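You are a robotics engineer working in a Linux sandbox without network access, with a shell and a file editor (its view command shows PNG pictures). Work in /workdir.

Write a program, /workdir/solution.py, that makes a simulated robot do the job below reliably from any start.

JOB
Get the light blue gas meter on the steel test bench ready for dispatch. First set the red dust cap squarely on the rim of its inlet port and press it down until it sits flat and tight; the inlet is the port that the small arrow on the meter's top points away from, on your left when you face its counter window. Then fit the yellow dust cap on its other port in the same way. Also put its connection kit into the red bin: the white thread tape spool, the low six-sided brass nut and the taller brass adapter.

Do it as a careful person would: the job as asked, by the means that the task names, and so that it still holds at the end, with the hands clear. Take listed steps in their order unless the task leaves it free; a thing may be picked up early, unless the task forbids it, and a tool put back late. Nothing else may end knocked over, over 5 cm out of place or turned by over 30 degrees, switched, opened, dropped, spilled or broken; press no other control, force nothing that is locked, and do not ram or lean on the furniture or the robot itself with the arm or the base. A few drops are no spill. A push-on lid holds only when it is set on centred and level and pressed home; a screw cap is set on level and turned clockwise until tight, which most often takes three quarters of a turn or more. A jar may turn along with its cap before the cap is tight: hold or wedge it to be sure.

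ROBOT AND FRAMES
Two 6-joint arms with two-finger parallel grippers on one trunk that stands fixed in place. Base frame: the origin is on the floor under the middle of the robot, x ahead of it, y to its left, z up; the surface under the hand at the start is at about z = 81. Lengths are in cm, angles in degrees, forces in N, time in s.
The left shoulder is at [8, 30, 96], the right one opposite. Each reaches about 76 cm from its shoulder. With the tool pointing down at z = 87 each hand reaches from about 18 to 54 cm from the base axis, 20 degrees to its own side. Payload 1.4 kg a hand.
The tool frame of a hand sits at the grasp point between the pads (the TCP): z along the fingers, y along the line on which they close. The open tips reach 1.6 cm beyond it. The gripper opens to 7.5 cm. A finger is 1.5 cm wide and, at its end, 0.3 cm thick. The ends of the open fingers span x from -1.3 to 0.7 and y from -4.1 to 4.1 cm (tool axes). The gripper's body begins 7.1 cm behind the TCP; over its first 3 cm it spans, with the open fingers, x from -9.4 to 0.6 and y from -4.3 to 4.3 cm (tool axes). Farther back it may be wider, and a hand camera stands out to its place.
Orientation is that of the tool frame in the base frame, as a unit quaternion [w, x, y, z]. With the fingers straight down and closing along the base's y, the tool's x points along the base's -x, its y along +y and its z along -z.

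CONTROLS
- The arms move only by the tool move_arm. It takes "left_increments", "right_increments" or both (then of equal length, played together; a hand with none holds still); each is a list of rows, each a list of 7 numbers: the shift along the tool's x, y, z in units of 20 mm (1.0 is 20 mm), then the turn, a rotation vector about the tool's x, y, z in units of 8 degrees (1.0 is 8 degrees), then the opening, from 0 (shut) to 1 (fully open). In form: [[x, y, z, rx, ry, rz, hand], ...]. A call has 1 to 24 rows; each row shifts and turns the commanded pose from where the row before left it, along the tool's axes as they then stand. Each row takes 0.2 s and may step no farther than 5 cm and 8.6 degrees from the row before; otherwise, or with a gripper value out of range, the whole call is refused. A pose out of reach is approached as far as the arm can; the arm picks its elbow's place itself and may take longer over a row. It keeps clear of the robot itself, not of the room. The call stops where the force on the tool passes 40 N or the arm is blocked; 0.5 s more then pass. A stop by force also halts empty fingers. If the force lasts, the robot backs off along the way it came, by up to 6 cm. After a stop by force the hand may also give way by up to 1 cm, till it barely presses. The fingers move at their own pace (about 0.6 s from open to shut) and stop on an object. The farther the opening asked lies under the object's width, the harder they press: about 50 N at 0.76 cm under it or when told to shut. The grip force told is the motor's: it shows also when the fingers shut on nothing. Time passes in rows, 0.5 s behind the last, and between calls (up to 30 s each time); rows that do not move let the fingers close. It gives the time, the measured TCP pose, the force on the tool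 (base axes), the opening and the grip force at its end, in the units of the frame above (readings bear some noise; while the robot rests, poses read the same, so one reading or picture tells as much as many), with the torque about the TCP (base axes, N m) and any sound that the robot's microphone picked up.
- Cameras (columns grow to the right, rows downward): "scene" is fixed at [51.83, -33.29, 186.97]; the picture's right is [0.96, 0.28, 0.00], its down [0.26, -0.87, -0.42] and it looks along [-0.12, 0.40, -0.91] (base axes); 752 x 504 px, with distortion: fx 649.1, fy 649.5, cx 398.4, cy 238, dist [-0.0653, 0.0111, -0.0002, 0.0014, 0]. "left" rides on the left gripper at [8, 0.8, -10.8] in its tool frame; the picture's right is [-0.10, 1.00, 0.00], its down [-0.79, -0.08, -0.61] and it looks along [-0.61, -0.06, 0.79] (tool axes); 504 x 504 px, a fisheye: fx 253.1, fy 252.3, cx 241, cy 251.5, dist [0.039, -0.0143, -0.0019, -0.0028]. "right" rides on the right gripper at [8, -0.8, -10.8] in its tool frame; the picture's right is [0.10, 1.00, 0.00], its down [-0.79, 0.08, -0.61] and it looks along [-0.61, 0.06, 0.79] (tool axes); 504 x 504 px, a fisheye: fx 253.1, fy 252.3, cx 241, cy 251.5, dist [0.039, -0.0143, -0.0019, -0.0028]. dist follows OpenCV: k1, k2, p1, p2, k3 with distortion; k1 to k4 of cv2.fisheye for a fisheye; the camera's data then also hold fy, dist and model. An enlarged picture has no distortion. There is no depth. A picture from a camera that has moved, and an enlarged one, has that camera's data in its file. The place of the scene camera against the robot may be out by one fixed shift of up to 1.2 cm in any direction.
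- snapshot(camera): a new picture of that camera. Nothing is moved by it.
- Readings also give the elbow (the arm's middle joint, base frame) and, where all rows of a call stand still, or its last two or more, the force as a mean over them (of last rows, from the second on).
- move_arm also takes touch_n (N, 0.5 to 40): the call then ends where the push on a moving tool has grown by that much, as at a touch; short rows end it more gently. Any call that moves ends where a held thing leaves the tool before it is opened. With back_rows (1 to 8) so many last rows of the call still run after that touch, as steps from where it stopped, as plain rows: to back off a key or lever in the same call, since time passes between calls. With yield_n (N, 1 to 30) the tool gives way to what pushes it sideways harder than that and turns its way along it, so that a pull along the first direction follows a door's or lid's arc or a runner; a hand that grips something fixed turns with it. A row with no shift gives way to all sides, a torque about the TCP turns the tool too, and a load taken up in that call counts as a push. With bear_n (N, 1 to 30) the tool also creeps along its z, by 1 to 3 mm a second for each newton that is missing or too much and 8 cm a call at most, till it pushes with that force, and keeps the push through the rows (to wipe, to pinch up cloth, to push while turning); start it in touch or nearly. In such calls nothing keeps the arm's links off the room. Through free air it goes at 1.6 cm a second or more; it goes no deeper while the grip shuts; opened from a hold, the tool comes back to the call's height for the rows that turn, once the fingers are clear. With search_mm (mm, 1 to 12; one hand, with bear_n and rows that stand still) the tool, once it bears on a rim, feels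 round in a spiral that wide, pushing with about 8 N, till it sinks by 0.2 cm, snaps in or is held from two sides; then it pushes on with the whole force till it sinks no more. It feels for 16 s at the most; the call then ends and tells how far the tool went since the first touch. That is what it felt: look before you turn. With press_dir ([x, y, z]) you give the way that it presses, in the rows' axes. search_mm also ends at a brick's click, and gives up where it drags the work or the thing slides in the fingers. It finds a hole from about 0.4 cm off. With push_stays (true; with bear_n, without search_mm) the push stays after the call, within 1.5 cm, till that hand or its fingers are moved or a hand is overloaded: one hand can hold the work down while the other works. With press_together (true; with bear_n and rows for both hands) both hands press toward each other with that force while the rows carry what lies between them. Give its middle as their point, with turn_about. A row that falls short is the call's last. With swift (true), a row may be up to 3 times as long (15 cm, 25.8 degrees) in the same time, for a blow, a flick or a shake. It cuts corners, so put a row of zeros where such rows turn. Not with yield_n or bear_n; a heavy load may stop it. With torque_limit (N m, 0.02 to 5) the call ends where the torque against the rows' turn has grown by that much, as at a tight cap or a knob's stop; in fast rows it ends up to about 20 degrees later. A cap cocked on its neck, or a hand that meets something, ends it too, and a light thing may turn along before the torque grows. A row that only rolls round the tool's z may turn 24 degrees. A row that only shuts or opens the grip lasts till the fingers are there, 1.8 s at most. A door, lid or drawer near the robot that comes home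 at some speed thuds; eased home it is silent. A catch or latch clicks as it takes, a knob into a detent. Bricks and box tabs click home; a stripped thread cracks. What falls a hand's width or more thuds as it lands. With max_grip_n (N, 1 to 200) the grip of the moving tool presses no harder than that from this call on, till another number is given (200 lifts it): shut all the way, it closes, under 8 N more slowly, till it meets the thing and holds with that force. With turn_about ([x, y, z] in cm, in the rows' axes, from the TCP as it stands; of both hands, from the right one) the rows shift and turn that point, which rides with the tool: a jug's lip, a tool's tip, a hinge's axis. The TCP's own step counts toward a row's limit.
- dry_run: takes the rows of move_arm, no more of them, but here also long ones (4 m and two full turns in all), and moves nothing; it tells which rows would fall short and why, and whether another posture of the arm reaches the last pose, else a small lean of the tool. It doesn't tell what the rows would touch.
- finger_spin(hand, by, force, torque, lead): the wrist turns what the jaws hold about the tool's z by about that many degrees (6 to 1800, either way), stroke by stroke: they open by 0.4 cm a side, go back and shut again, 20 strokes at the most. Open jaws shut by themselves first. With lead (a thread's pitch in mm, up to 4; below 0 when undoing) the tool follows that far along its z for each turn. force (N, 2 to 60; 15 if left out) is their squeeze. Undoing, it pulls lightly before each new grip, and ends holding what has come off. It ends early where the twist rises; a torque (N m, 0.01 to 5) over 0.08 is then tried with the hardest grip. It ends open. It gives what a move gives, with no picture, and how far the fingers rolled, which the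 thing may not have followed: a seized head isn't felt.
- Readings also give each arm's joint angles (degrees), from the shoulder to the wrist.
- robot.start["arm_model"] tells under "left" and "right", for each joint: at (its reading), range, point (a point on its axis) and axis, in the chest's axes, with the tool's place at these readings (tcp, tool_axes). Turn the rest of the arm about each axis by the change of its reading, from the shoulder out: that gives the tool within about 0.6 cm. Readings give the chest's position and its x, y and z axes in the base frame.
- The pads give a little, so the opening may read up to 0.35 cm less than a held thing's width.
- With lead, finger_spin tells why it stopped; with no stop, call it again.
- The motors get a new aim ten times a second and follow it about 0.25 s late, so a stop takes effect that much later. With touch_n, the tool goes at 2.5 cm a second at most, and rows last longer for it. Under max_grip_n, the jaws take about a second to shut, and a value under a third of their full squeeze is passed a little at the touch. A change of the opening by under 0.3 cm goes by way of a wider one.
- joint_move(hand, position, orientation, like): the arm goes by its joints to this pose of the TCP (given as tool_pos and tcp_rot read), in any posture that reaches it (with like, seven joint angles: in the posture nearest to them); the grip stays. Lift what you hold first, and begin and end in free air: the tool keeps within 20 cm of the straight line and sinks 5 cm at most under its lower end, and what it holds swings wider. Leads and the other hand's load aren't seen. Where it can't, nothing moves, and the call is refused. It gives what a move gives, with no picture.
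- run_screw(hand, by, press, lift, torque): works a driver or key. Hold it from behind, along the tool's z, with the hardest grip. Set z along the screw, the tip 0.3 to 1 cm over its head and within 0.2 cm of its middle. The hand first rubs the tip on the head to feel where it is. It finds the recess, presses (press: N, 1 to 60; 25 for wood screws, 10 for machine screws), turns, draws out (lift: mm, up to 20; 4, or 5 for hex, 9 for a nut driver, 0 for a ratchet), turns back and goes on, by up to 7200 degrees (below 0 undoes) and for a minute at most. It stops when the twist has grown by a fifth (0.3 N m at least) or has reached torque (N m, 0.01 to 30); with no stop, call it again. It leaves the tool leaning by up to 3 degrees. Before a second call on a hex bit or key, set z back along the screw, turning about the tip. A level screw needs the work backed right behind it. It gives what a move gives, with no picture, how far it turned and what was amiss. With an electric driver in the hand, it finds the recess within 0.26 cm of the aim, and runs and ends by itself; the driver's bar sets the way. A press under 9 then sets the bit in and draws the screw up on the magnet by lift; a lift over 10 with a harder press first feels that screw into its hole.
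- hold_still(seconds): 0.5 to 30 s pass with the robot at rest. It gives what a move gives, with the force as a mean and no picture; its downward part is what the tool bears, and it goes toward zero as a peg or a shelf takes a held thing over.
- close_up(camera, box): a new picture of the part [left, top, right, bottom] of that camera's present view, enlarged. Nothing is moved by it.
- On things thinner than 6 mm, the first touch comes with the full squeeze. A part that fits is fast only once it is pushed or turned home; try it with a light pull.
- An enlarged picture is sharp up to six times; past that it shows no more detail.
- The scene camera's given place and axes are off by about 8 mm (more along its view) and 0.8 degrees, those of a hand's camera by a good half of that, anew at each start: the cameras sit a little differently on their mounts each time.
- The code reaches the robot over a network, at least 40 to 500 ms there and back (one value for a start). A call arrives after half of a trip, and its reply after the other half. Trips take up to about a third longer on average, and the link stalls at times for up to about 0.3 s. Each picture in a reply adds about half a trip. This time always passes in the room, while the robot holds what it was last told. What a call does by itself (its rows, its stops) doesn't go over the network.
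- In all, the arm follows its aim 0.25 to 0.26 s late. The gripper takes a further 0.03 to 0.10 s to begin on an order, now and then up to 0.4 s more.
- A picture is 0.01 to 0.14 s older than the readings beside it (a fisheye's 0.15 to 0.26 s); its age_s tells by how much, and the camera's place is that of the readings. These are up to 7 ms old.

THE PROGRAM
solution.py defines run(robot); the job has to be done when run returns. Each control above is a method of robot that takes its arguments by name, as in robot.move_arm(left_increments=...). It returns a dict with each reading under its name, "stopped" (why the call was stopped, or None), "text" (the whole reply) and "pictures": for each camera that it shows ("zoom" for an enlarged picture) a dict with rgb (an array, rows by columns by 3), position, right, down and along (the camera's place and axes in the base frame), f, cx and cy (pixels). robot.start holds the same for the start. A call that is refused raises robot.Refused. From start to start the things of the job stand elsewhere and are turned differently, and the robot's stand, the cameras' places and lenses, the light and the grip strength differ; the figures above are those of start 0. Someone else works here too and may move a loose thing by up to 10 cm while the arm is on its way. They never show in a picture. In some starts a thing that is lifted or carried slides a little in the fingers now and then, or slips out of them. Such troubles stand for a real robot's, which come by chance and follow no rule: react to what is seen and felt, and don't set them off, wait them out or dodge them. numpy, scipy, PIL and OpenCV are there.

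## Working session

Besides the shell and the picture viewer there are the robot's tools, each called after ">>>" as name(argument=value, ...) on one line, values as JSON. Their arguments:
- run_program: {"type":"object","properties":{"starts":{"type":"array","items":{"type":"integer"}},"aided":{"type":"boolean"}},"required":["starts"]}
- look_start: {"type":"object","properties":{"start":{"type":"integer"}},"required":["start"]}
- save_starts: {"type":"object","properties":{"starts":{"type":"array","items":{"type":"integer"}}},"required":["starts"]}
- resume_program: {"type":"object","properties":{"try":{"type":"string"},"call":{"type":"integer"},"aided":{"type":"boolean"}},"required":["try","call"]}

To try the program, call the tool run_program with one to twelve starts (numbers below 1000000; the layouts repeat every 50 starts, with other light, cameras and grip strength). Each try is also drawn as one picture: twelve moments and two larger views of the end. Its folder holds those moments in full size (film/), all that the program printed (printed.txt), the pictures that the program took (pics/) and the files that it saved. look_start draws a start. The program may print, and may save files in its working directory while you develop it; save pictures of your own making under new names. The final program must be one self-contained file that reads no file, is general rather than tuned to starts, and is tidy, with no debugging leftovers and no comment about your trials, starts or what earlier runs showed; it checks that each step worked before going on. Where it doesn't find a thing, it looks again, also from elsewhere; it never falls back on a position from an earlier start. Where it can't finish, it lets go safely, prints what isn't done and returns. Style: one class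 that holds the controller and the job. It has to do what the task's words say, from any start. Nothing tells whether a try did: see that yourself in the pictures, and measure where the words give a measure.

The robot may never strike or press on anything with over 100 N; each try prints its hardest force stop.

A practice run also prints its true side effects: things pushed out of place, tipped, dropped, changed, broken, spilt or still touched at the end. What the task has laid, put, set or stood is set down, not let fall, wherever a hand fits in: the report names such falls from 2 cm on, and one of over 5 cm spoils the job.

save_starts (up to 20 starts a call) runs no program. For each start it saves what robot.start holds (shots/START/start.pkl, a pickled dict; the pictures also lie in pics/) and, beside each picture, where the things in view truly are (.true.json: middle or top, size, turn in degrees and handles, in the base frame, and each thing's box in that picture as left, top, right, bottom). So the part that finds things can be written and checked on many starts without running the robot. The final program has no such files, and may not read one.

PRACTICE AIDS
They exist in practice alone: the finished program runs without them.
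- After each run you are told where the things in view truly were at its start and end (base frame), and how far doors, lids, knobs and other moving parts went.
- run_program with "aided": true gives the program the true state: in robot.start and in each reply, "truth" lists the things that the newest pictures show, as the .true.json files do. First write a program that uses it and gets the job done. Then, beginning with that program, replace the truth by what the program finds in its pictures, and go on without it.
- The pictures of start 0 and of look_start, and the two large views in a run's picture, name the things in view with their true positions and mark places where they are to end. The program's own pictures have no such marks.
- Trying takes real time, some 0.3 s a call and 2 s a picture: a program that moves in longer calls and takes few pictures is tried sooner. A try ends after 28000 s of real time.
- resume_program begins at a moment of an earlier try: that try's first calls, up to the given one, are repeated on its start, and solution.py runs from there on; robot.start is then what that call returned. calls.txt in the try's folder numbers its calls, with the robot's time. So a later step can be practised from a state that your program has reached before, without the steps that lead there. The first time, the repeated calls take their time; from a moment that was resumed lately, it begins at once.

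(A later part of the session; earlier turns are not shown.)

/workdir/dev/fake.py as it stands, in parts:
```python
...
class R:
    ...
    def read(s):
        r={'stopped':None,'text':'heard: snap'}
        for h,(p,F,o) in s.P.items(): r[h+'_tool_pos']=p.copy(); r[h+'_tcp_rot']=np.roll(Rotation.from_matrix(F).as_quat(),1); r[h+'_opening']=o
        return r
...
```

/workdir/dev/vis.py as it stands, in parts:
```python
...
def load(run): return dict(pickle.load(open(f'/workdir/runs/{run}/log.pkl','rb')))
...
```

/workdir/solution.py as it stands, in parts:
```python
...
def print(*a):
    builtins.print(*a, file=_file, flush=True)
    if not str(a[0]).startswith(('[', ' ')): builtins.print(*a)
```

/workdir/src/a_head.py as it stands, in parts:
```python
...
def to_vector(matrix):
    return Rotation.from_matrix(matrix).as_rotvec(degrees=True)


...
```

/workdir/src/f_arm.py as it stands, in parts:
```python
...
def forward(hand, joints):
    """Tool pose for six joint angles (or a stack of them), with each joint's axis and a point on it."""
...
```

```bash
cd /workdir; cat > dev/bias.py <<'E'
exec(open('/workdir/dev/vis.py').read())
run,hand=sys.argv[1:3]; lo,hi=map(int,sys.argv[3:5])
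S=pickle.load(open(f'/workdir/runs/{run}/servo.pkl','rb'))
for n,h,a0,j0,p,j1,f,o,held in S:
    if h==hand and lo<=n<=hi:
        c=forward(h,p[-1]); m=forward(h,j1)
        print(n,len(p),'lead',(p[-1]-j1).round(1),'xyz',(c[0]-m[0]).round(1),'rot',to_vector(c[1]@m[1].T).round(1),'min el %.0f'%(p[:,2].min()),'q',j1.round(0),'op',o,'F',f.round(0),'held' if held else '')
E
python dev/bias.py 022_start16 left 140 237 | cut -c1-200
```

```text
166 41 lead [ 0.2  0.7 -0.5 -0.5  0.2  0. ] xyz [ 0.2 -0.4 -0.1] rot [-0.2 -0.3 -0.1] min el 49 q [43. 18. 49. 50. 91.  1.] op 7.49 F [-3.  4. -6.] 
168 18 lead [-0.2 -0.3  1.2 -0.5  0.   0.4] xyz [-0.1  0.1 -0.3] rot [-0.1  0.5  0.5] min el 34 q [13. 44. 33. 73. 90.  1.] op 7.49 F [ 4. -2.  2.] 
171 32 lead [ 0.2 -0.6  0.4 -0.3 -0.3 -0.2] xyz [-0.2 -0.1  0.2] rot [-0.3 -0.4 -0.6] min el 36 q [ 24.   2. 108.  34.  82. -10.] op 7.49 F [ 3. -1.  2.] 
174 11 lead [ 0.   0.8 -0.8 -0.  -0.6 -0.5] xyz [ 0.3 -0.3 -0.1] rot [-0.3 -0.1 -0.8] min el 104 q [ 24.  22. 105.  16.  66. -27.] op 7.49 F [-3.  2. -0.] 
176 4 lead [ 0.2  0.8  0.3 -0.5 -0.6 -0.4] xyz [-0.2 -0.2 -0.6] rot [-0.1  0.4 -0.8] min el 105 q [ 24.  25. 107.  11.  66. -28.] op 7.49 F [0. 0. 3.] 
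177 1 lead [ 0.1  0.6 -0.1  0.2 -0.1 -0.2] xyz [-0.2 -0.  -0.4] rot [ 0.3  0.5 -0.3] min el 107 q [ 24.  26. 107.  10.  66. -28.] op 7.49 F [-6.  4.  0.] 
178 1 lead [-0.1 -0.5 -0.6  0.3 -0.2 -0.2] xyz [ 0.4 -0.1  0.8] rot [-0.4 -0.9 -0.1] min el 107 q [ 24.  25. 107.  10.  66. -28.] op 7.49 F [-2.  0. -2.] 
179 4 lead [ 0.2  0.7  0.2 -0.5  0.6  0.1] xyz [-0.1  0.  -0.6] rot [0.6 0.2 0.3] min el 107 q [ 24.  29. 110.   5.  66. -28.] op 7.49 F [-0.  0.  3.] 
180 1 lead [ 0.1  0.7  0.1 -0.1  0.6 -0. ] xyz [-0.1  0.2 -0.6] rot [0.7 0.4 0.3] min el 110 q [ 24.  29. 110.   4.  66. -27.] op 7.49 F [-4.  1.  2.] 
181 1 lead [ 0.1  0.7 -0.2  0.2  0.  -0.2] xyz [-0.1 -0.  -0.5] rot [ 0.4  0.6 -0.2] min el 110 q [ 25.  29. 110.   4.  67. -27.] op 7.49 F [1. 0. 3.] 
182 4 lead [ 0.1  0.7 -0.2  0.2  0.  -0.2] xyz [-0.1 -0.  -0.5] rot [ 0.4  0.6 -0.2] min el 110 q [ 25.  29. 110.   4.  67. -27.] op 5.11 F [1. 1. 2.] 
183 8 lead [ 0.1 -0.7 -0.8  0.6  0.1 -0.2] xyz [ 0.3 -0.2  0.9] rot [-0.2 -1.  -0.2] min el 104 q [ 25.  23. 104.  16.  67. -27.] op 5.11 F [ 0.  0. -3.] held
185 30 lead [-0.2  0.6 -0.2 -0.1  0.5  0. ] xyz [ 0.2  0.3 -0.4] rot [0.5 0.2 0.5] min el 39 q [16. 40. 39. 71. 90.  1.] op 5.11 F [-8.  2. -5.] held
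187 14 lead [ 0.2 -0.9  0.2 -0.5  0.4  0.1] xyz [ 0.1 -0.1  0.9] rot [-0.1 -1.3  0.1] min el 41 q [ 19.  39.  66.  36. 106.  18.] op 5.11 F [ 7. -3. -1.] held
189 1 lead [ 0.3 -0.8  0.1 -0.6  0.2  0. ] xyz [ 0.1 -0.3  0.8] rot [-0.3 -1.3 -0.1] min el 69 q [ 20.  38.  69.  33. 107.  19.] op 5.11 F [-1.  1. -1.] held
190 7 lead [ 0.   0.9  0.2 -0.5 -0.5 -0.3] xyz [-0.1 -0.1 -0.8] rot [ 0.   0.7 -0.5] min el 70 q [ 20.  41.  78.  21. 107.  19.] op 5.11 F [2. 0. 2.] held
191 1 lead [-0.1  1.  -0.3  0.   0.  -0. ] xyz [ 0.   0.1 -0.8] rot [0.3 0.7 0.1] min el 78 q [ 20.  41.  79.  20. 107.  19.] op 5.11 F [ 2. -1.  2.] held
192 4 lead [ 0.   0.5  0.6 -0.9 -0.4  0.4] xyz [-0.1 -0.1 -0.7] rot [-0.5  0.3  0. ] min el 79 q [ 20.  44.  81.  16. 106.  19.] op 5.11 F [-1.  1.  1.] held
193 1 lead [-0.2 -0.6  0.1 -0.4  0.  -0.1] xyz [0.2 0.1 0.6] rot [-0.3 -0.9  0.1] min el 81 q [ 20.  44.  81.  16. 107.  19.] op 5.11 F [ 1. -1. -2.] held
194 4 lead [-0.2 -0.7  0.1 -0.4 -0.1 -0. ] xyz [0.2 0.1 0.6] rot [-0.4 -0.9  0.1] min el 81 q [ 20.  44.  81.  16. 107.  19.] op 6.01 F [ 1. -1. -1.] 
195 11 lead [ 0.  -0.6 -1.   0.4 -0.3  0.1] xyz [ 0.2 -0.2  1.2] rot [-0.8 -1.1 -0.1] min el 66 q [ 20.  38.  67.  34. 106.  19.] op 6.01 F [-3.  2. -3.] 
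196 14 lead [-0.3  0.9 -0.7  0.5 -0.6 -0.3] xyz [ 0.1  0.1 -0.4] rot [-0.2  0.7 -0.3] min el 37 q [17. 41. 37. 71. 91.  1.] op 6.01 F [-7.  1. -4.] 
199 2 lead [-0.1  0.4 -0.6  0.3 -0.3 -0.3] xyz [ 0.1  0.  -0.1] rot [-0.1  0.2 -0.3] min el 37 q [15. 41. 37. 72. 90.  1.] op 6.01 F [-4.  0. -3.] 
202 29 lead [-0.2 -0.7  0.4 -0.2 -0.2 -0.1] xyz [-0.1  0.1  0.2] rot [-0.2 -0.4  0. ] min el 39 q [ 14.   6. 107.  39.  90.   1.] op 6.01 F [ 4. -2.  1.] 
204 9 lead [ 0.2  0.7  0.3 -0.3  0.4  0.2] xyz [-0.1  0.  -0.6] rot [0.3 0.5 0.2] min el 109 q [ 15.   9. 120.  13. 104.  20.] op 6.5 F [-0.  1.  2.] 
206 4 lead [ 0.1  0.8  0.1 -0.1  0.2  0.1] xyz [-0.1  0.  -0.6] rot [0.3 0.7 0.1] min el 121 q [ 16.  13. 123.   6. 105.  21.] op 6.5 F [-2.  2.  4.] 
207 3 lead [-0.1  0.6  0.4 -0.6 -0.2 -0.2] xyz [-0.2  0.  -0.5] rot [ 0.1  0.5 -0.3] min el 124 q [ 16.  18. 126.  -1. 105.  21.] op 6.5 F [-0.  0.  3.] 
208 4 lead [-0.1  0.6  0.3 -0.4 -0.2 -0.2] xyz [-0.2  0.  -0.5] rot [ 0.1  0.5 -0.3] min el 126 q [ 16.  18. 126.  -1. 105.  21.] op 4.29 F [-0.  0.  2.] 
209 8 lead [ 0.1 -0.7 -0.9  0.3 -0.1 -0.1] xyz [ 0.5 -0.2  1. ] rot [-0.4 -1.3 -0.2] min el 119 q [ 16.  11. 120.  12. 105.  21.] op 4.29 F [-2.  1. -3.] held
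211 35 lead [-0.1  0.5 -0.6  0.1 -0.2 -0.4] xyz [ 0.2  0.  -0.1] rot [-0.   0.  -0.3] min el 38 q [15. 41. 39. 71. 89.  2.] op 4.29 F [-4.  1. -3.] held
213 11 lead [ 0.3 -0.8  0.8 -1.3  0.5 -0. ] xyz [ 0.2 -0.2  0.5] rot [-0.  -1.4 -0. ] min el 40 q [16. 42. 61. 40. 96. 10.] op 4.29 F [ 3. -1.  1.] held
215 2 lead [ 0.3 -0.9  0.2 -0.8  0.3 -0.1] xyz [ 0.2 -0.3  0.9] rot [-0.2 -1.6 -0.1] min el 63 q [17. 41. 64. 36. 97. 11.] op 4.29 F [12. -4.  1.] held
216 6 lead [ 0.3  0.9 -0.3 -0.5 -0.  -0.4] xyz [ 0.1 -0.3 -0.5] rot [ 0.2 -0.  -0.6] min el 66 q [17. 43. 74. 23. 97. 10.] op 4.29 F [-4.  1.  1.] held
217 4 lead [ 0.3  1.1  0.  -0.5  0.4  0. ] xyz [-0.1 -0.2 -0.9] rot [ 0.5  0.5 -0. ] min el 75 q [17. 45. 78. 17. 97. 10.] op 4.29 F [-2. -0.  4.] held
218 1 lead [0.2 1.5 0.  0.2 0.3 0.1] xyz [-0.4  0.1 -1.5] rot [0.7 1.6 0.1] min el 78 q [18. 45. 78. 17. 97. 10.] op 4.29 F [ 2. -0.  3.] held
219 1 lead [0.  2.1 0.3 0.8 0.5 0.1] xyz [-0.8  0.4 -2.3] rot [1.2 2.9 0.4] min el 78 q [17. 45. 78. 16. 97. 10.] op 4.29 F [ 2. -1.  4.] held
220 4 lead [0.  2.1 0.5 0.7 0.5 0.1] xyz [-0.8  0.4 -2.4] rot [1.2 3.  0.4] min el 78 q [17. 45. 78. 17. 97. 10.] op 5.17 F [ 1. -1.  0.] 
221 11 lead [ 0.2  4.3 -9.7  7.3  0.3  0.1] xyz [ 0.8 -0.4  0.7] rot [0.7 1.8 0.1] min el 61 q [18. 36. 71. 30. 97. 10.] op 5.17 F [-5.  2. -4.] 
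222 13 lead [  0.4   9.9 -20.5  12.5   0.3   0.2] xyz [ 1.  -0.5  1.2] rot [ 0.7  1.8 -0. ] min el 33 q [15. 34. 54. 61. 88.  1.] op 5.17 F [ 1. -1. -2.] 
225 2 lead [  0.4  10.2 -20.2  12.2   0.5   0.4] xyz [ 1.  -0.5  0.8] rot [0.7 2.1 0.2] min el 33 q [14. 33. 53. 62. 88.  1.] op 5.17 F [-7.  1. -5.] 
227 16 lead [ 1.   3.6 -8.7  6.8  1.8  0.9] xyz [ 0.6 -0.3  1.1] rot [0.7 1.8 0.6] min el 35 q [-13.  34.  69.  47.  87.   0.] op 5.17 F [6. 1. 1.] 
229 7 lead [ 1.1  5.  -9.9  7.7  2.2  0.6] xyz [ 0.4 -0.4  0.1] rot [1.1 3.1 0.4] min el 49 q [-12.  44.  59.  49.  88.   3.] op 4.76 F [0. 1. 0.] 
231 4 lead [  0.9   5.3 -10.2   7.9   2.    0.7] xyz [ 0.3 -0.2 -0. ] rot [1.  3.2 0.6] min el 47 q [-11.  49.  57.  49.  91.   4.] op 4.76 F [0. 1. 0.] 
232 4 lead [ 0.6  3.6 -6.6  6.3  1.6  0.4] xyz [-0.2 -0.2 -0.4] rot [0.7 3.5 0.4] min el 48 q [-11.  51.  59.  45.  91.   4.] op 4.76 F [6. 1. 2.] 
233 1 lead [ 0.5  2.4 -7.8  7.1  1.7  0.3] xyz [ 0.1 -0.   1.3] rot [1.1 2.  0.4] min el 52 q [-11.  51.  60.  45.  91.   4.] op 4.76 F [ 0. -0. -1.] 
234 1 lead [ 0.6  2.3 -7.2  6.8  1.9  0.4] xyz [ 0.  -0.1  1.1] rot [1.2 2.1 0.5] min el 52 q [-11.  51.  59.  46.  91.   4.] op 4.76 F [11.  3.  0.] 
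235 4 lead [ 0.6  2.4 -7.5  6.9  1.7  0.3] xyz [ 0.1 -0.   1.2] rot [1.1 2.  0.4] min el 52 q [-11.  51.  60.  45.  91.   4.] op 2.08 F [ 3. -0. -0.] 
236 7 lead [  0.7   4.6 -13.1   9.2   1.9   0.4] xyz [0.6 0.  2. ] rot [1.5 1.  0.4] min el 38 q [-11.  50.  52.  57.  91.   4.] op 2.08 F [-8. -2. -4.] held
237 14 lead [  0.5   8.6 -18.1  10.8   1.1   0.1] xyz [ 1.1 -0.4  1.4] rot [1.2 1.  0.1] min el 38 q [14. 33. 56. 60. 89.  1.] op 2.08 F [ 4. -1.  1.] held
```

```bash
cd /workdir && ls && wc -l src/*.py
```

```text
build.sh
dev
pics
runs
shots
solution.py
src
src_v1
src_v2
start0
   86 src/a_head.py
   68 src/b_camera.py
   67 src/c_shapes.py
   54 src/d_models.py
  122 src/e_fit.py
  100 src/e_spot.py
  144 src/f_arm.py
  761 src/g_job.py
 1402 total
```

```bash
cd /workdir && cat src/a_head.py && sed -n 1,330p src/g_job.py
```

```text
"""Cap both ports of the light blue gas meter and put its connection kit into the red bin.

Lengths are in cm, angles in degrees and forces in N, in the base frame unless said otherwise.
"""
from types import SimpleNamespace

import cv2
import numpy as np
from scipy.ndimage import map_coordinates
from scipy.optimize import least_squares
from scipy.spatial.transform import Rotation

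UP = np.array([0.0, 0.0, 1.0])
SIDE = {'left': 1.0, 'right': -1.0}
PLAN_CELL = 0.2  # cm per pixel of a plan view
ATTEMPTS = 5

CAPS = {'red cap': 'inlet', 'yellow cap': 'outlet'}
KIT = ('tape', 'nut', 'adapter')
LOOKALIKES = ('yellow cap', 'nut', 'adapter')
BENCH = 81.0
METER_HEIGHT = 24.57  # from the bench to the feet of the ports
PORTS = {'inlet': -6.5, 'outlet': 6.5}  # along the meter's arrow
RIM = 3.43  # over a port's foot
SKIRT = 1.2  # how far a cap sinks over the rim
BIN_FLOOR = 0.4
BIN_WALLS = (  # x, y, half size and height, in the bin's own frame
    (-5.55, 0, (0.2, 7.9), 8), (5.55, 0, (0.2, 7.9), 8), (0, 7.75, (5.7, 0.2), 8), (0, 7.1, (5.5, 0.5), 7),
    (0, -7.6, (5.7, 0.3), 4.6), (-5.1, -7.75, (0.5, 0.2), 8), (5.1, -7.75, (0.5, 0.2), 8))
DROPS = {0: 0, 0.7: -0.3, 1.4: -0.55, 2.8: -1.5}  # heights for letting go where the hand is cramped, and their merit
HIGHEST_RELEASE = 4.4  # over the bin's foot
GRIP_WIDTH = {'red cap': 4.3, 'yellow cap': 4.3, 'tape': 5.4, 'nut': 3.9, 'adapter': 2.2}
GRIP_HEIGHT = {'red cap': 0.2, 'yellow cap': 0.2, 'tape': 0.2, 'nut': 0.3, 'adapter': 2.7}  # of the fingertips
LEAST_ROOM = -0.2
NO_GOOD = -99.0

FULL_OPENING = 7.5
PARKED = np.array([23.0, 47, 99])  # these places are for the left hand; the right one's are mirrored
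CLEAR = np.array([33.0, 36, 97])
LOOKOUTS = (((33, 32, 105), 20, 0), ((34, 12, 120), 45, -20), ((34, 46, 105), 20, 10))  # place, tilt, heading
TILTS = np.arange(10, 86, 2.5)
HEADINGS = np.arange(-90, 91, 5)


# ---------------------------------------------------------------- rotations

def turn(axis, degrees):
    """Rotation about the x, y or z axis (0, 1, 2); an array of angles gives a stack."""
    angle = np.radians(degrees)
    i, j = (axis + 1) % 3, (axis + 2) % 3
    matrix = np.zeros(np.shape(angle) + (3, 3))
    matrix[..., axis, axis] = 1
    matrix[..., i, i] = matrix[..., j, j] = np.cos(angle)
    matrix[..., j, i], matrix[..., i, j] = np.sin(angle), -np.sin(angle)
    return matrix


def to_vector(matrix):
    return Rotation.from_matrix(matrix).as_rotvec(degrees=True)


def to_matrix(vector):
    return Rotation.from_rotvec(vector, degrees=True).as_matrix()


def attitude(tilt, heading):
    """Tool axes with the fingers raised by tilt from straight down toward heading, closing level."""
    return turn(2, heading) @ turn(1, 180 - tilt)


def heading_of(frames):
    """The level direction in which a tilted tool points."""
    return unit(np.cross(frames[..., 1], UP))


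def length(vectors):
    return np.linalg.norm(vectors, axis=-1)


def unit(vectors):
    return vectors / (length(vectors)[..., None] + 1e-9)


def wrap(degrees, period=360):
    return (degrees + period / 2) % period - period / 2


# ---------------------------------------------------------------- the job

class Job:
    """Moves the arms, keeps track of the things and does the job. A step that fails raises RuntimeError."""

    def __init__(self, robot):
        self.robot = robot
        self.reading = robot.start
        self.snapped = False
        self.aim = {hand: self.joints(hand) for hand in SIDE}  # the joint angles last commanded
        self.slack = {hand: np.zeros(6) for hand in SIDE}  # the part of the command that friction has taken up
        self.sag = {hand: np.zeros(6) for hand in SIDE}  # by how much more the joints trail it in free air
        self.opening = dict.fromkeys(SIDE, FULL_OPENING)
        self.held = dict.fromkeys(SIDE)
        self.skew = {hand: np.eye(3) for hand in SIDE}  # the true tool axes in those that the motors tell
        self.doubt = {hand: 3.5 ** 2 * np.eye(3) for hand in SIDE}  # the covariance of the skew
        self.mount = {hand: np.zeros(3) for hand in SIDE}
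        self.lenses = {camera: make_view(picture) for camera, picture in robot.start['pictures'].items()}
        self.gains = {camera: white_balance(lens.rgb) for camera, lens in self.lenses.items()}
        self.shapes = dict(SHAPES)
        self.things = {}
        self.evidence = {}  # how sure it is which way round the meter and the bin stand
        self.capped = []
        self.stowed = {}  # where the things in the bin stand, in the bin's own frame
        self.bench = BENCH  # as the readings of the hand at work have it
        self.edge = None

    # ------------------------------------------------------------ moving

    def pose(self, hand):
        w, x, y, z = self.reading[hand + '_tcp_rot']
        return np.array(self.reading[hand + '_tool_pos']), Rotation.from_quat([x, y, z, w]).as_matrix()

    def joints(self, hand):
        return inverse(hand, *self.pose(hand))

    def play(self, hand, path):
        """Command the tool through the poses of these joint angles."""
        path = np.array(path)
        while len(path):
            piece = np.vstack([self.aim[hand], path[:24]])
            for step in np.diff(piece, axis=0):
                self.slack[hand] = np.clip(self.slack[hand] + step, -FRICTION, FRICTION)
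            positions, frames = forward(hand, piece)[:2]
            shifts = np.einsum('nji,nj->ni', frames[:-1], np.diff(positions, axis=0)) / 2
            turns = to_vector(np.swapaxes(frames[:-1], 1, 2) @ frames[1:]) / 8
            rows = np.c_[shifts, turns, np.full(len(shifts), self.opening[hand] / FULL_OPENING)]
            self.reading = self.robot.move_arm(**{hand + '_increments': rows.tolist()})
            self.snapped |= any(line.startswith('heard') and 'snap' in line for line in self.reading['text'].splitlines())
            stopped, held = self.reading['stopped'] or '', self.held[hand]
            self.aim[hand] = self.joints(hand) if stopped else path[len(rows) - 1]
            if held and ('left the tool' in stopped or self.reading[hand + '_opening'] < held.width - 1.0):
                self.held[hand] = None
                raise RuntimeError(f'the {held.name} slipped out of the fingers')
            if stopped and 'left the tool' not in stopped:
                raise RuntimeError(stopped)
            path = path[length(path - self.aim[hand]).argmin():] if stopped else path[len(rows):]

    def set_fingers(self, hand, opening):
        self.opening[hand] = min(opening, FULL_OPENING)
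        self.play(hand, [self.aim[hand]] * 4)

    def spheres(self, hand, opening):
        """The hand as it truly stands, in the tool frame that the motors tell."""
        spheres = hand_spheres(hand, opening)
        spheres[:, :3] = spheres[:, :3] @ self.skew[hand].T
        return spheres

    def solids(self, without=()):
        """What is known to stand in the room, the bench first. A bin that is left out keeps its walls."""
        edge = self.edge or 36
        back = max([edge + 27 if self.edge else 80] + [thing.origin[0] + 9 for thing in self.things.values()])
        solids = [solid((edge + 50, 0), (50, 150), 50, self.bench), solid((back + 20, 0), (20, 150), self.bench, 150),
                  solid((2, 0), (11, 38), 80, 95)]
        for name, thing in self.things.items():
            at, yaw, model, z = thing.origin, thing.yaw, SHAPES[name], thing.origin[2]
            if name == 'meter':
                solids += [solid(at, model.half, self.bench, z, yaw, 1.5), solid(at, (10.7, 7.7), z - 15, z - 12, yaw),
                           solid(self.place(name, [0, -9, 0]), (7, 2), z - 11, z - 2.2, yaw)]
                solids += [solid(self.port(port), (2.2, 2.2), z, z + 3.9, corner=2.2)
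                           for port in PORTS if port not in without]
            elif name not in without:
                solids.append(solid(at, model.half, z, z + model.height, yaw, 0 if name == 'bin' else model.half[0]))
            elif name == 'bin':
                solids += [solid(self.place(name, [x, y, 0]), half, z, z + top, yaw) for x, y, half, top in BIN_WALLS]
        return solids

    def travel(self, hand, position, frame):
        """Go to a pose by a way that keeps clear of everything known, and over the bench with a load."""
        spheres = self.spheres(hand, max(self.reading[hand + '_opening'], self.opening[hand]))
        held = self.held[hand]
        if held:
            spheres = np.vstack([spheres, load_spheres(held)])
        goal = inverse(hand, position, frame)
        if not reachable(goal, 0.3):
            raise RuntimeError('a pose is out of reach')
        for margin, least_x in ((3.5, self.edge + 2 if held and self.edge else 0), (3.5, 0), (1.5, 0)):
            route = plan_path(hand, self.joints(hand), goal, spheres, self.solids(), margin, least_x)
            if route is not None:
                break
        else:
            raise RuntimeError('there is no free way')
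        self.play(hand, np.vstack([joint_path([self.aim[hand], *route[1:]], 2.3), goal]))
        if length(self.pose(hand)[0] - position) > 3:
            self.aim[hand] = self.joints(hand)
            raise RuntimeError('the arm did not arrive')
        self.sag[hand] = self.aim[hand] - self.slack[hand] - self.joints(hand)

    def creep(self, hand, position, frame, tolerance=0.12, calls=6):
        """Go straight to a nearby pose and close in on it, taking up each joint's friction. Returns the miss."""
        if not reachable(inverse(hand, position, frame), 0.3):
            raise RuntimeError('a pose is out of reach')
        before, wanted, sag = None, None, self.sag[hand]
        for call in range(calls + 1):
            joints = self.joints(hand)
            here, axes, joint_axes, joint_points = forward(hand, joints)
            miss = np.r_[position - here, to_vector(frame @ axes.T)] * [1, 1, 0.5, 0.03, 0.03, 0.03]
            if call:
                sag = self.sag[hand] + np.clip(self.aim[hand] - self.slack[hand] - joints - self.sag[hand],
                                               -MOST_LEAD, MOST_LEAD)
                self.sag[hand] = sag if length(position - here) < 0.25 else self.sag[hand]
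            if call == calls or (length(miss[:3]) < tolerance and length(miss[3:]) < 0.04):
                return length(miss[:3])
            if call:
                jacobian = np.c_[np.radians(np.cross(joint_axes, here - joint_points)) * [1, 1, 0.5], joint_axes * 0.03].T
                change = np.linalg.solve(jacobian.T @ jacobian + 0.05 ** 2 * np.eye(6), jacobian.T @ miss)
                damping = np.where(change * self.slack[hand] < 0, 0.04 + 0.25 * FRICTION, 0.04)
                change = 0.85 * np.linalg.solve(jacobian.T @ jacobian + np.diag(damping ** 2), jacobian.T @ miss)
                stuck = (np.abs(joints - before) < 0.3 * np.abs(wanted)) & (change * wanted > 0)
                line = joint_path([joints, joints + change], 1.0)
            else:
                shares = np.linspace(0, 1, int(length(miss * [1, 1, 2, 6, 6, 6])) + 2)[1:, None]
                line = inverse(hand, here + shares * (position - here), to_matrix(shares * miss[3:] / 0.03) @ axes)
                change, stuck = line[-1] - joints, 0
            slack = np.where(np.abs(change) > 0.03, np.sign(change) * FRICTION * (1 + 0.25 * stuck), self.slack[hand])
            before, wanted = joints, change
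            self.play(hand, joint_path([self.aim[hand], *(line + sag + slack)], 2.3))

    def rise(self, hand, height):
        """Lift the tool as steeply as the arm can."""
        position, frame = self.pose(hand)
        for step in np.arange(height, 0, -1):
            higher = position + step * (UP + slant(hand, position, frame, step))
            if reachable(inverse(hand, higher, frame), 0.35):
                self.creep(hand, higher, frame, calls=1)
                return

    def is_parked(self, hand):
        return length(self.pose(hand)[0] - PARKED * [1, SIDE[hand], 1]) < 3

    def park(self, *hands):
        for hand in hands:
            if not self.is_parked(hand) and not self.held[hand]:
                self.travel(hand, PARKED * [1, SIDE[hand], 1], attitude(0, 45 * SIDE[hand]))

    # ------------------------------------------------------------ choosing poses

    def grips(self, hand, name):
        """For each of TILTS, at heading 0: the tool's axes, and the way from the TCP to a gripped thing's origin."""
        frames = attitude(TILTS, 0)
        levers = frames @ PAD
        levers[:, 2] = (frames @ TIP_CORNER)[:, 2] - GRIP_HEIGHT[name]
        return frames @ self.skew[hand].T, levers

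    def present_grip(self, hand):
        """The same for the thing in the hand, held upright."""
        held = self.held[hand]
        across = unit(np.array([0, 1, 0]) - held.axis[1] * held.axis)
        frame = np.array([np.cross(across, held.axis), across, held.axis])
        return frame[None], (frame @ held.offset)[None]

    def rate(self, hand, grips, target, opening, without, rises, enough=2.0):
        """Score each grip at each of HEADINGS by the room that the hand has at these rises over the target."""
        swings = turn(2, HEADINGS)
        frames = swings @ grips[0][:, None]
        positions = target - np.einsum('hij,gj->ghi', swings, grips[1])
        steps = slant(hand, positions, frames, rises[-1])
        joints = [inverse(hand, positions + rise * UP + max(rise, 0) * steps, frames) for rise in rises]
        at_target = joints[rises.index(0)]
        room = np.where(reachable(at_target, 0.7) & reachable(joints[-1], 0.6), enough, NO_GOOD)
        spheres = self.spheres(hand, opening)
        bench, *others = self.solids(without)
        others = [other for other in others if distance_to([other], target) < 35]
        for angles in joints:
            live = room > LEAST_ROOM
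            room[live] = np.minimum.reduce([room[live], clearance(hand, angles[live], spheres, others),
                                            clearance(hand, angles[live], spheres[spheres[:, 2] < -7.5], [bench])])
        strain = 0.004 * np.abs(at_target[..., 4] - 90) + 1.5 * ~reachable(at_target)
        score = np.where(room > LEAST_ROOM, room - strain, NO_GOOD)
        return SimpleNamespace(positions=positions, frames=frames, ways=UP + steps, score=score)

    def best(self, hand, rating, what, inertia=0.0):
        """The best pose of a rating and its way up. Inertia is the cost of each degree that the hand must turn."""
        turns = length(to_vector(self.pose(hand)[1].T @ rating.frames.reshape(-1, 3, 3))).reshape(rating.score.shape)
        index = np.unravel_index((rating.score - inertia * turns).argmax(), turns.shape)
        if rating.score[index] < NO_GOOD / 2:
            raise RuntimeError(f'there is no room for the hand at the {what}')
        return rating.positions[index], rating.frames[index], rating.ways[index]

    def viewpoint(self, hand, name, attempt):
        """A pose from which the hand's camera sees a thing well; each attempt looks from another side."""
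        target = self.things[name].origin + UP * SHAPES[name].height / 2
        radial = np.degrees(np.arctan2(target[1] - 30 * SIDE[hand], target[0] - 6))
        wanted_slope, wanted_range = {'meter': (28, 24), 'bin': (55, 28)}.get(name, (48, 23))
        slope, below, swing, distance = (grid.ravel() for grid in np.meshgrid(
            np.arange(20, 71, 7), (14, 22, 30, 38), np.arange(-50, 51, 10), np.arange(20, 45, 4)))
        frames = attitude(52 - slope + below, radial + swing) @ self.skew[hand].T
        eyes = target - distance[:, None] * (turn(2, radial + swing) @ turn(1, slope))[..., 0]
        positions = eyes - frames @ self.lenses[hand].eye
        joints = inverse(hand, positions, frames)
        cost = (np.abs(slope - wanted_slope) / 10 + np.abs(below - 22) / 12 + np.abs(distance - wanted_range) / 5
                + np.abs(swing - (0, 30, -30)[attempt % 3]) / 20 + 99 * ~reachable(joints, 0.8))
        cost += 2 * np.maximum(0, 6 - clearance(hand, joints, self.spheres(hand, FULL_OPENING), self.solids()))
        if name not in ('meter', 'bin'):
            sight = np.linspace(eyes, target, 10)[:-1]
            cost += 3 * np.maximum(0, 2.5 - distance_to(self.solids((name, 'bin')), sight).min(0))
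        if self.held[hand] and self.edge:
            cost += np.maximum(0, self.edge + 3 - positions[:, 0]) / 2
        return positions[cost.argmin()], frames[cost.argmin()]

    # ------------------------------------------------------------ the cameras

    def corrected(self, camera, view):
        """Put a hand camera's view where the camera truly is."""
        if camera in SIDE:
            lens = self.lenses[camera]
            frame = view.axes @ lens.axes.T
            view.pivot = view.eye - frame @ lens.eye
            frame = frame @ self.skew[camera]
            view.eye, view.axes = view.pivot + frame @ (lens.eye + self.mount[camera]), frame @ lens.axes
        return view

    def snapshot(self, camera):
        view = make_view(self.robot.snapshot(camera=camera)['pictures'][camera])
        view.rgb *= self.gains[camera]
        return self.corrected(camera, view)

    def zoom(self, camera, whole, middle, radius):
        """An enlarged picture of the part of a camera's view that shows a ball round a point."""
        pixels = project(whole, middle + radius * np.vstack([whole.axes.T, -whole.axes.T]))
        box = np.clip([pixels.min(0), pixels.max(0)], 0, whole.rgb.shape[1::-1])
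        view = make_view(self.robot.close_up(camera=camera, box=box.astype(int).ravel().tolist())['pictures']['zoom'])
        view.rgb *= self.gains[camera]
        return view

    def close_up(self, camera, middle, radius):
        """A close-up of a place in the room; None if it is out of the camera's view."""
        whole = SimpleNamespace(**vars(self.lenses[camera]))
        if camera in SIDE:
            position, frame = self.pose(camera)
            whole.eye, whole.axes = position + frame @ whole.eye, frame @ whole.axes
        whole = self.corrected(camera, whole)
        if inside(whole, project(whole, middle)) and unit(middle - whole.eye) @ whole.axes[:, 2] > 0.6:
            return self.corrected(camera, self.zoom(camera, whole, middle, radius))
        return None

    def in_tool_frame(self, hand, view):
        position, frame = self.pose(hand)
        view.eye, view.axes = (view.eye - position) @ frame, frame.T @ view.axes
        return view

    def calibrate(self, hand):
        """Learn how a hand's camera sits from its own fingers, seen against changing backgrounds on the way to park."""
        self.play(hand, [self.aim[hand]])
        self.lenses[hand] = self.in_tool_frame(hand, make_view(self.robot.snapshot(camera=hand)['pictures'][hand]))
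        brightest = 0
        for place, heading in ((CLEAR, 0), (CLEAR, 25), (PARKED, 45), (PARKED, 90), (PARKED, 10), (PARKED, 45)):
            goal = inverse(hand, place * [1, SIDE[hand], 1], attitude(0, heading * SIDE[hand]))
            self.play(hand, joint_path([self.aim[hand], goal, goal], 2.3))
            view = self.in_tool_frame(hand, self.zoom(hand, self.lenses[hand], np.zeros(3), 6.5))
            view.rgb = brightest = np.maximum(brightest, view.rgb)
            shift = mount_error(view) if heading == 45 else None
            if shift is not None:
                self.mount[hand] = shift
                return
        print(f'the {hand} camera could not be checked against its fingers')

    def level(self, hand, fit):
        """Learn the hand's skew from how an upright thing seems to lean, and correct the fit by it."""
        view = fit.view
        frame = view.axes @ self.lenses[hand].axes.T
        lean = np.degrees(np.cross(fit.axes[:, 2], UP))[:2]
        noise = 0.6 ** 2 * np.eye(2) + (fit.axes @ fit.covariance[3:, 3:] @ fit.axes.T)[:2, :2]
        doubt = self.doubt[hand] + 0.7 ** 2 * np.eye(3)
        gain = doubt @ frame[:2].T @ np.linalg.inv(frame[:2] @ doubt @ frame[:2].T + noise)
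        self.skew[hand] = self.skew[hand] @ to_matrix(gain @ lean)
        self.doubt[hand] = doubt - gain @ frame[:2] @ doubt
        correction = to_matrix(frame @ gain @ lean)
        fit.origin, view.eye = view.pivot + (np.array([fit.origin, view.eye]) - view.pivot) @ correction.T
        fit.axes, view.axes = correction @ fit.axes, correction @ view.axes

    # ------------------------------------------------------------ finding things

    def place(self, name, offset):
        """A point given in a thing's own frame."""
        thing = self.things[name]
        return thing.origin + turn(2, thing.yaw) @ offset

    def port(self, port):
        """The middle of a port's foot on the meter's top."""
        return self.place('meter', [PORTS[port], 0, 0])

    def match(self, view, name, origin, yaw, reach):
        """The best fit of a thing's shape near a place; any yaw is tried if none is given."""
        model = self.shapes[name]
        if not model.period:
            yaws = [yaw or 0]
        else:
            yaws = np.arange(0, model.period, 7.5) if yaw is None else yaw + np.arange(-10, 11, 5)
        by_hand = hasattr(view, 'pivot')
        ranges = 1 + np.linspace(-1, 1, 7) * min(reach / length(origin - view.eye), 0.1) if by_hand else [1]
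        poses = [(view.eye + (origin - view.eye) * r, turn(2, y)) for r in ranges for y in yaws]
        lean = 4 if by_hand else 0.5
        fit = best_fit(view, model, poses, reach, lean)
        return both_ports(view, model, fit, lean) if name == 'meter' else fit

    def support_in_sight(self, name, view, fit):
        """A fit's support without the parts of the outline that the meter and the bin's walls hide."""
        if name in ('meter', 'port', 'bin'):
            return fit.support
        rays = fit.points + unit(view.eye - fit.points) * np.arange(0.6, 40, 0.3)[:, None, None]
        clear = distance_to(self.solids((*CAPS, *KIT, *PORTS, 'bin'))[1:], rays).min(0) > 0
        return fit.hits[clear].mean() if clear.mean() > 0.25 else 0

    def examine(self, name, camera, origin, yaw, reach):
        """Fit a thing's shape to a close-up of a place. Returns the fit, or None if the thing is not there."""
        model = self.shapes[name]
        radius = length([*model.half, model.height / 2]) + 0.6 * reach
        view = self.close_up(camera, origin + UP * model.height / 2, radius)
```

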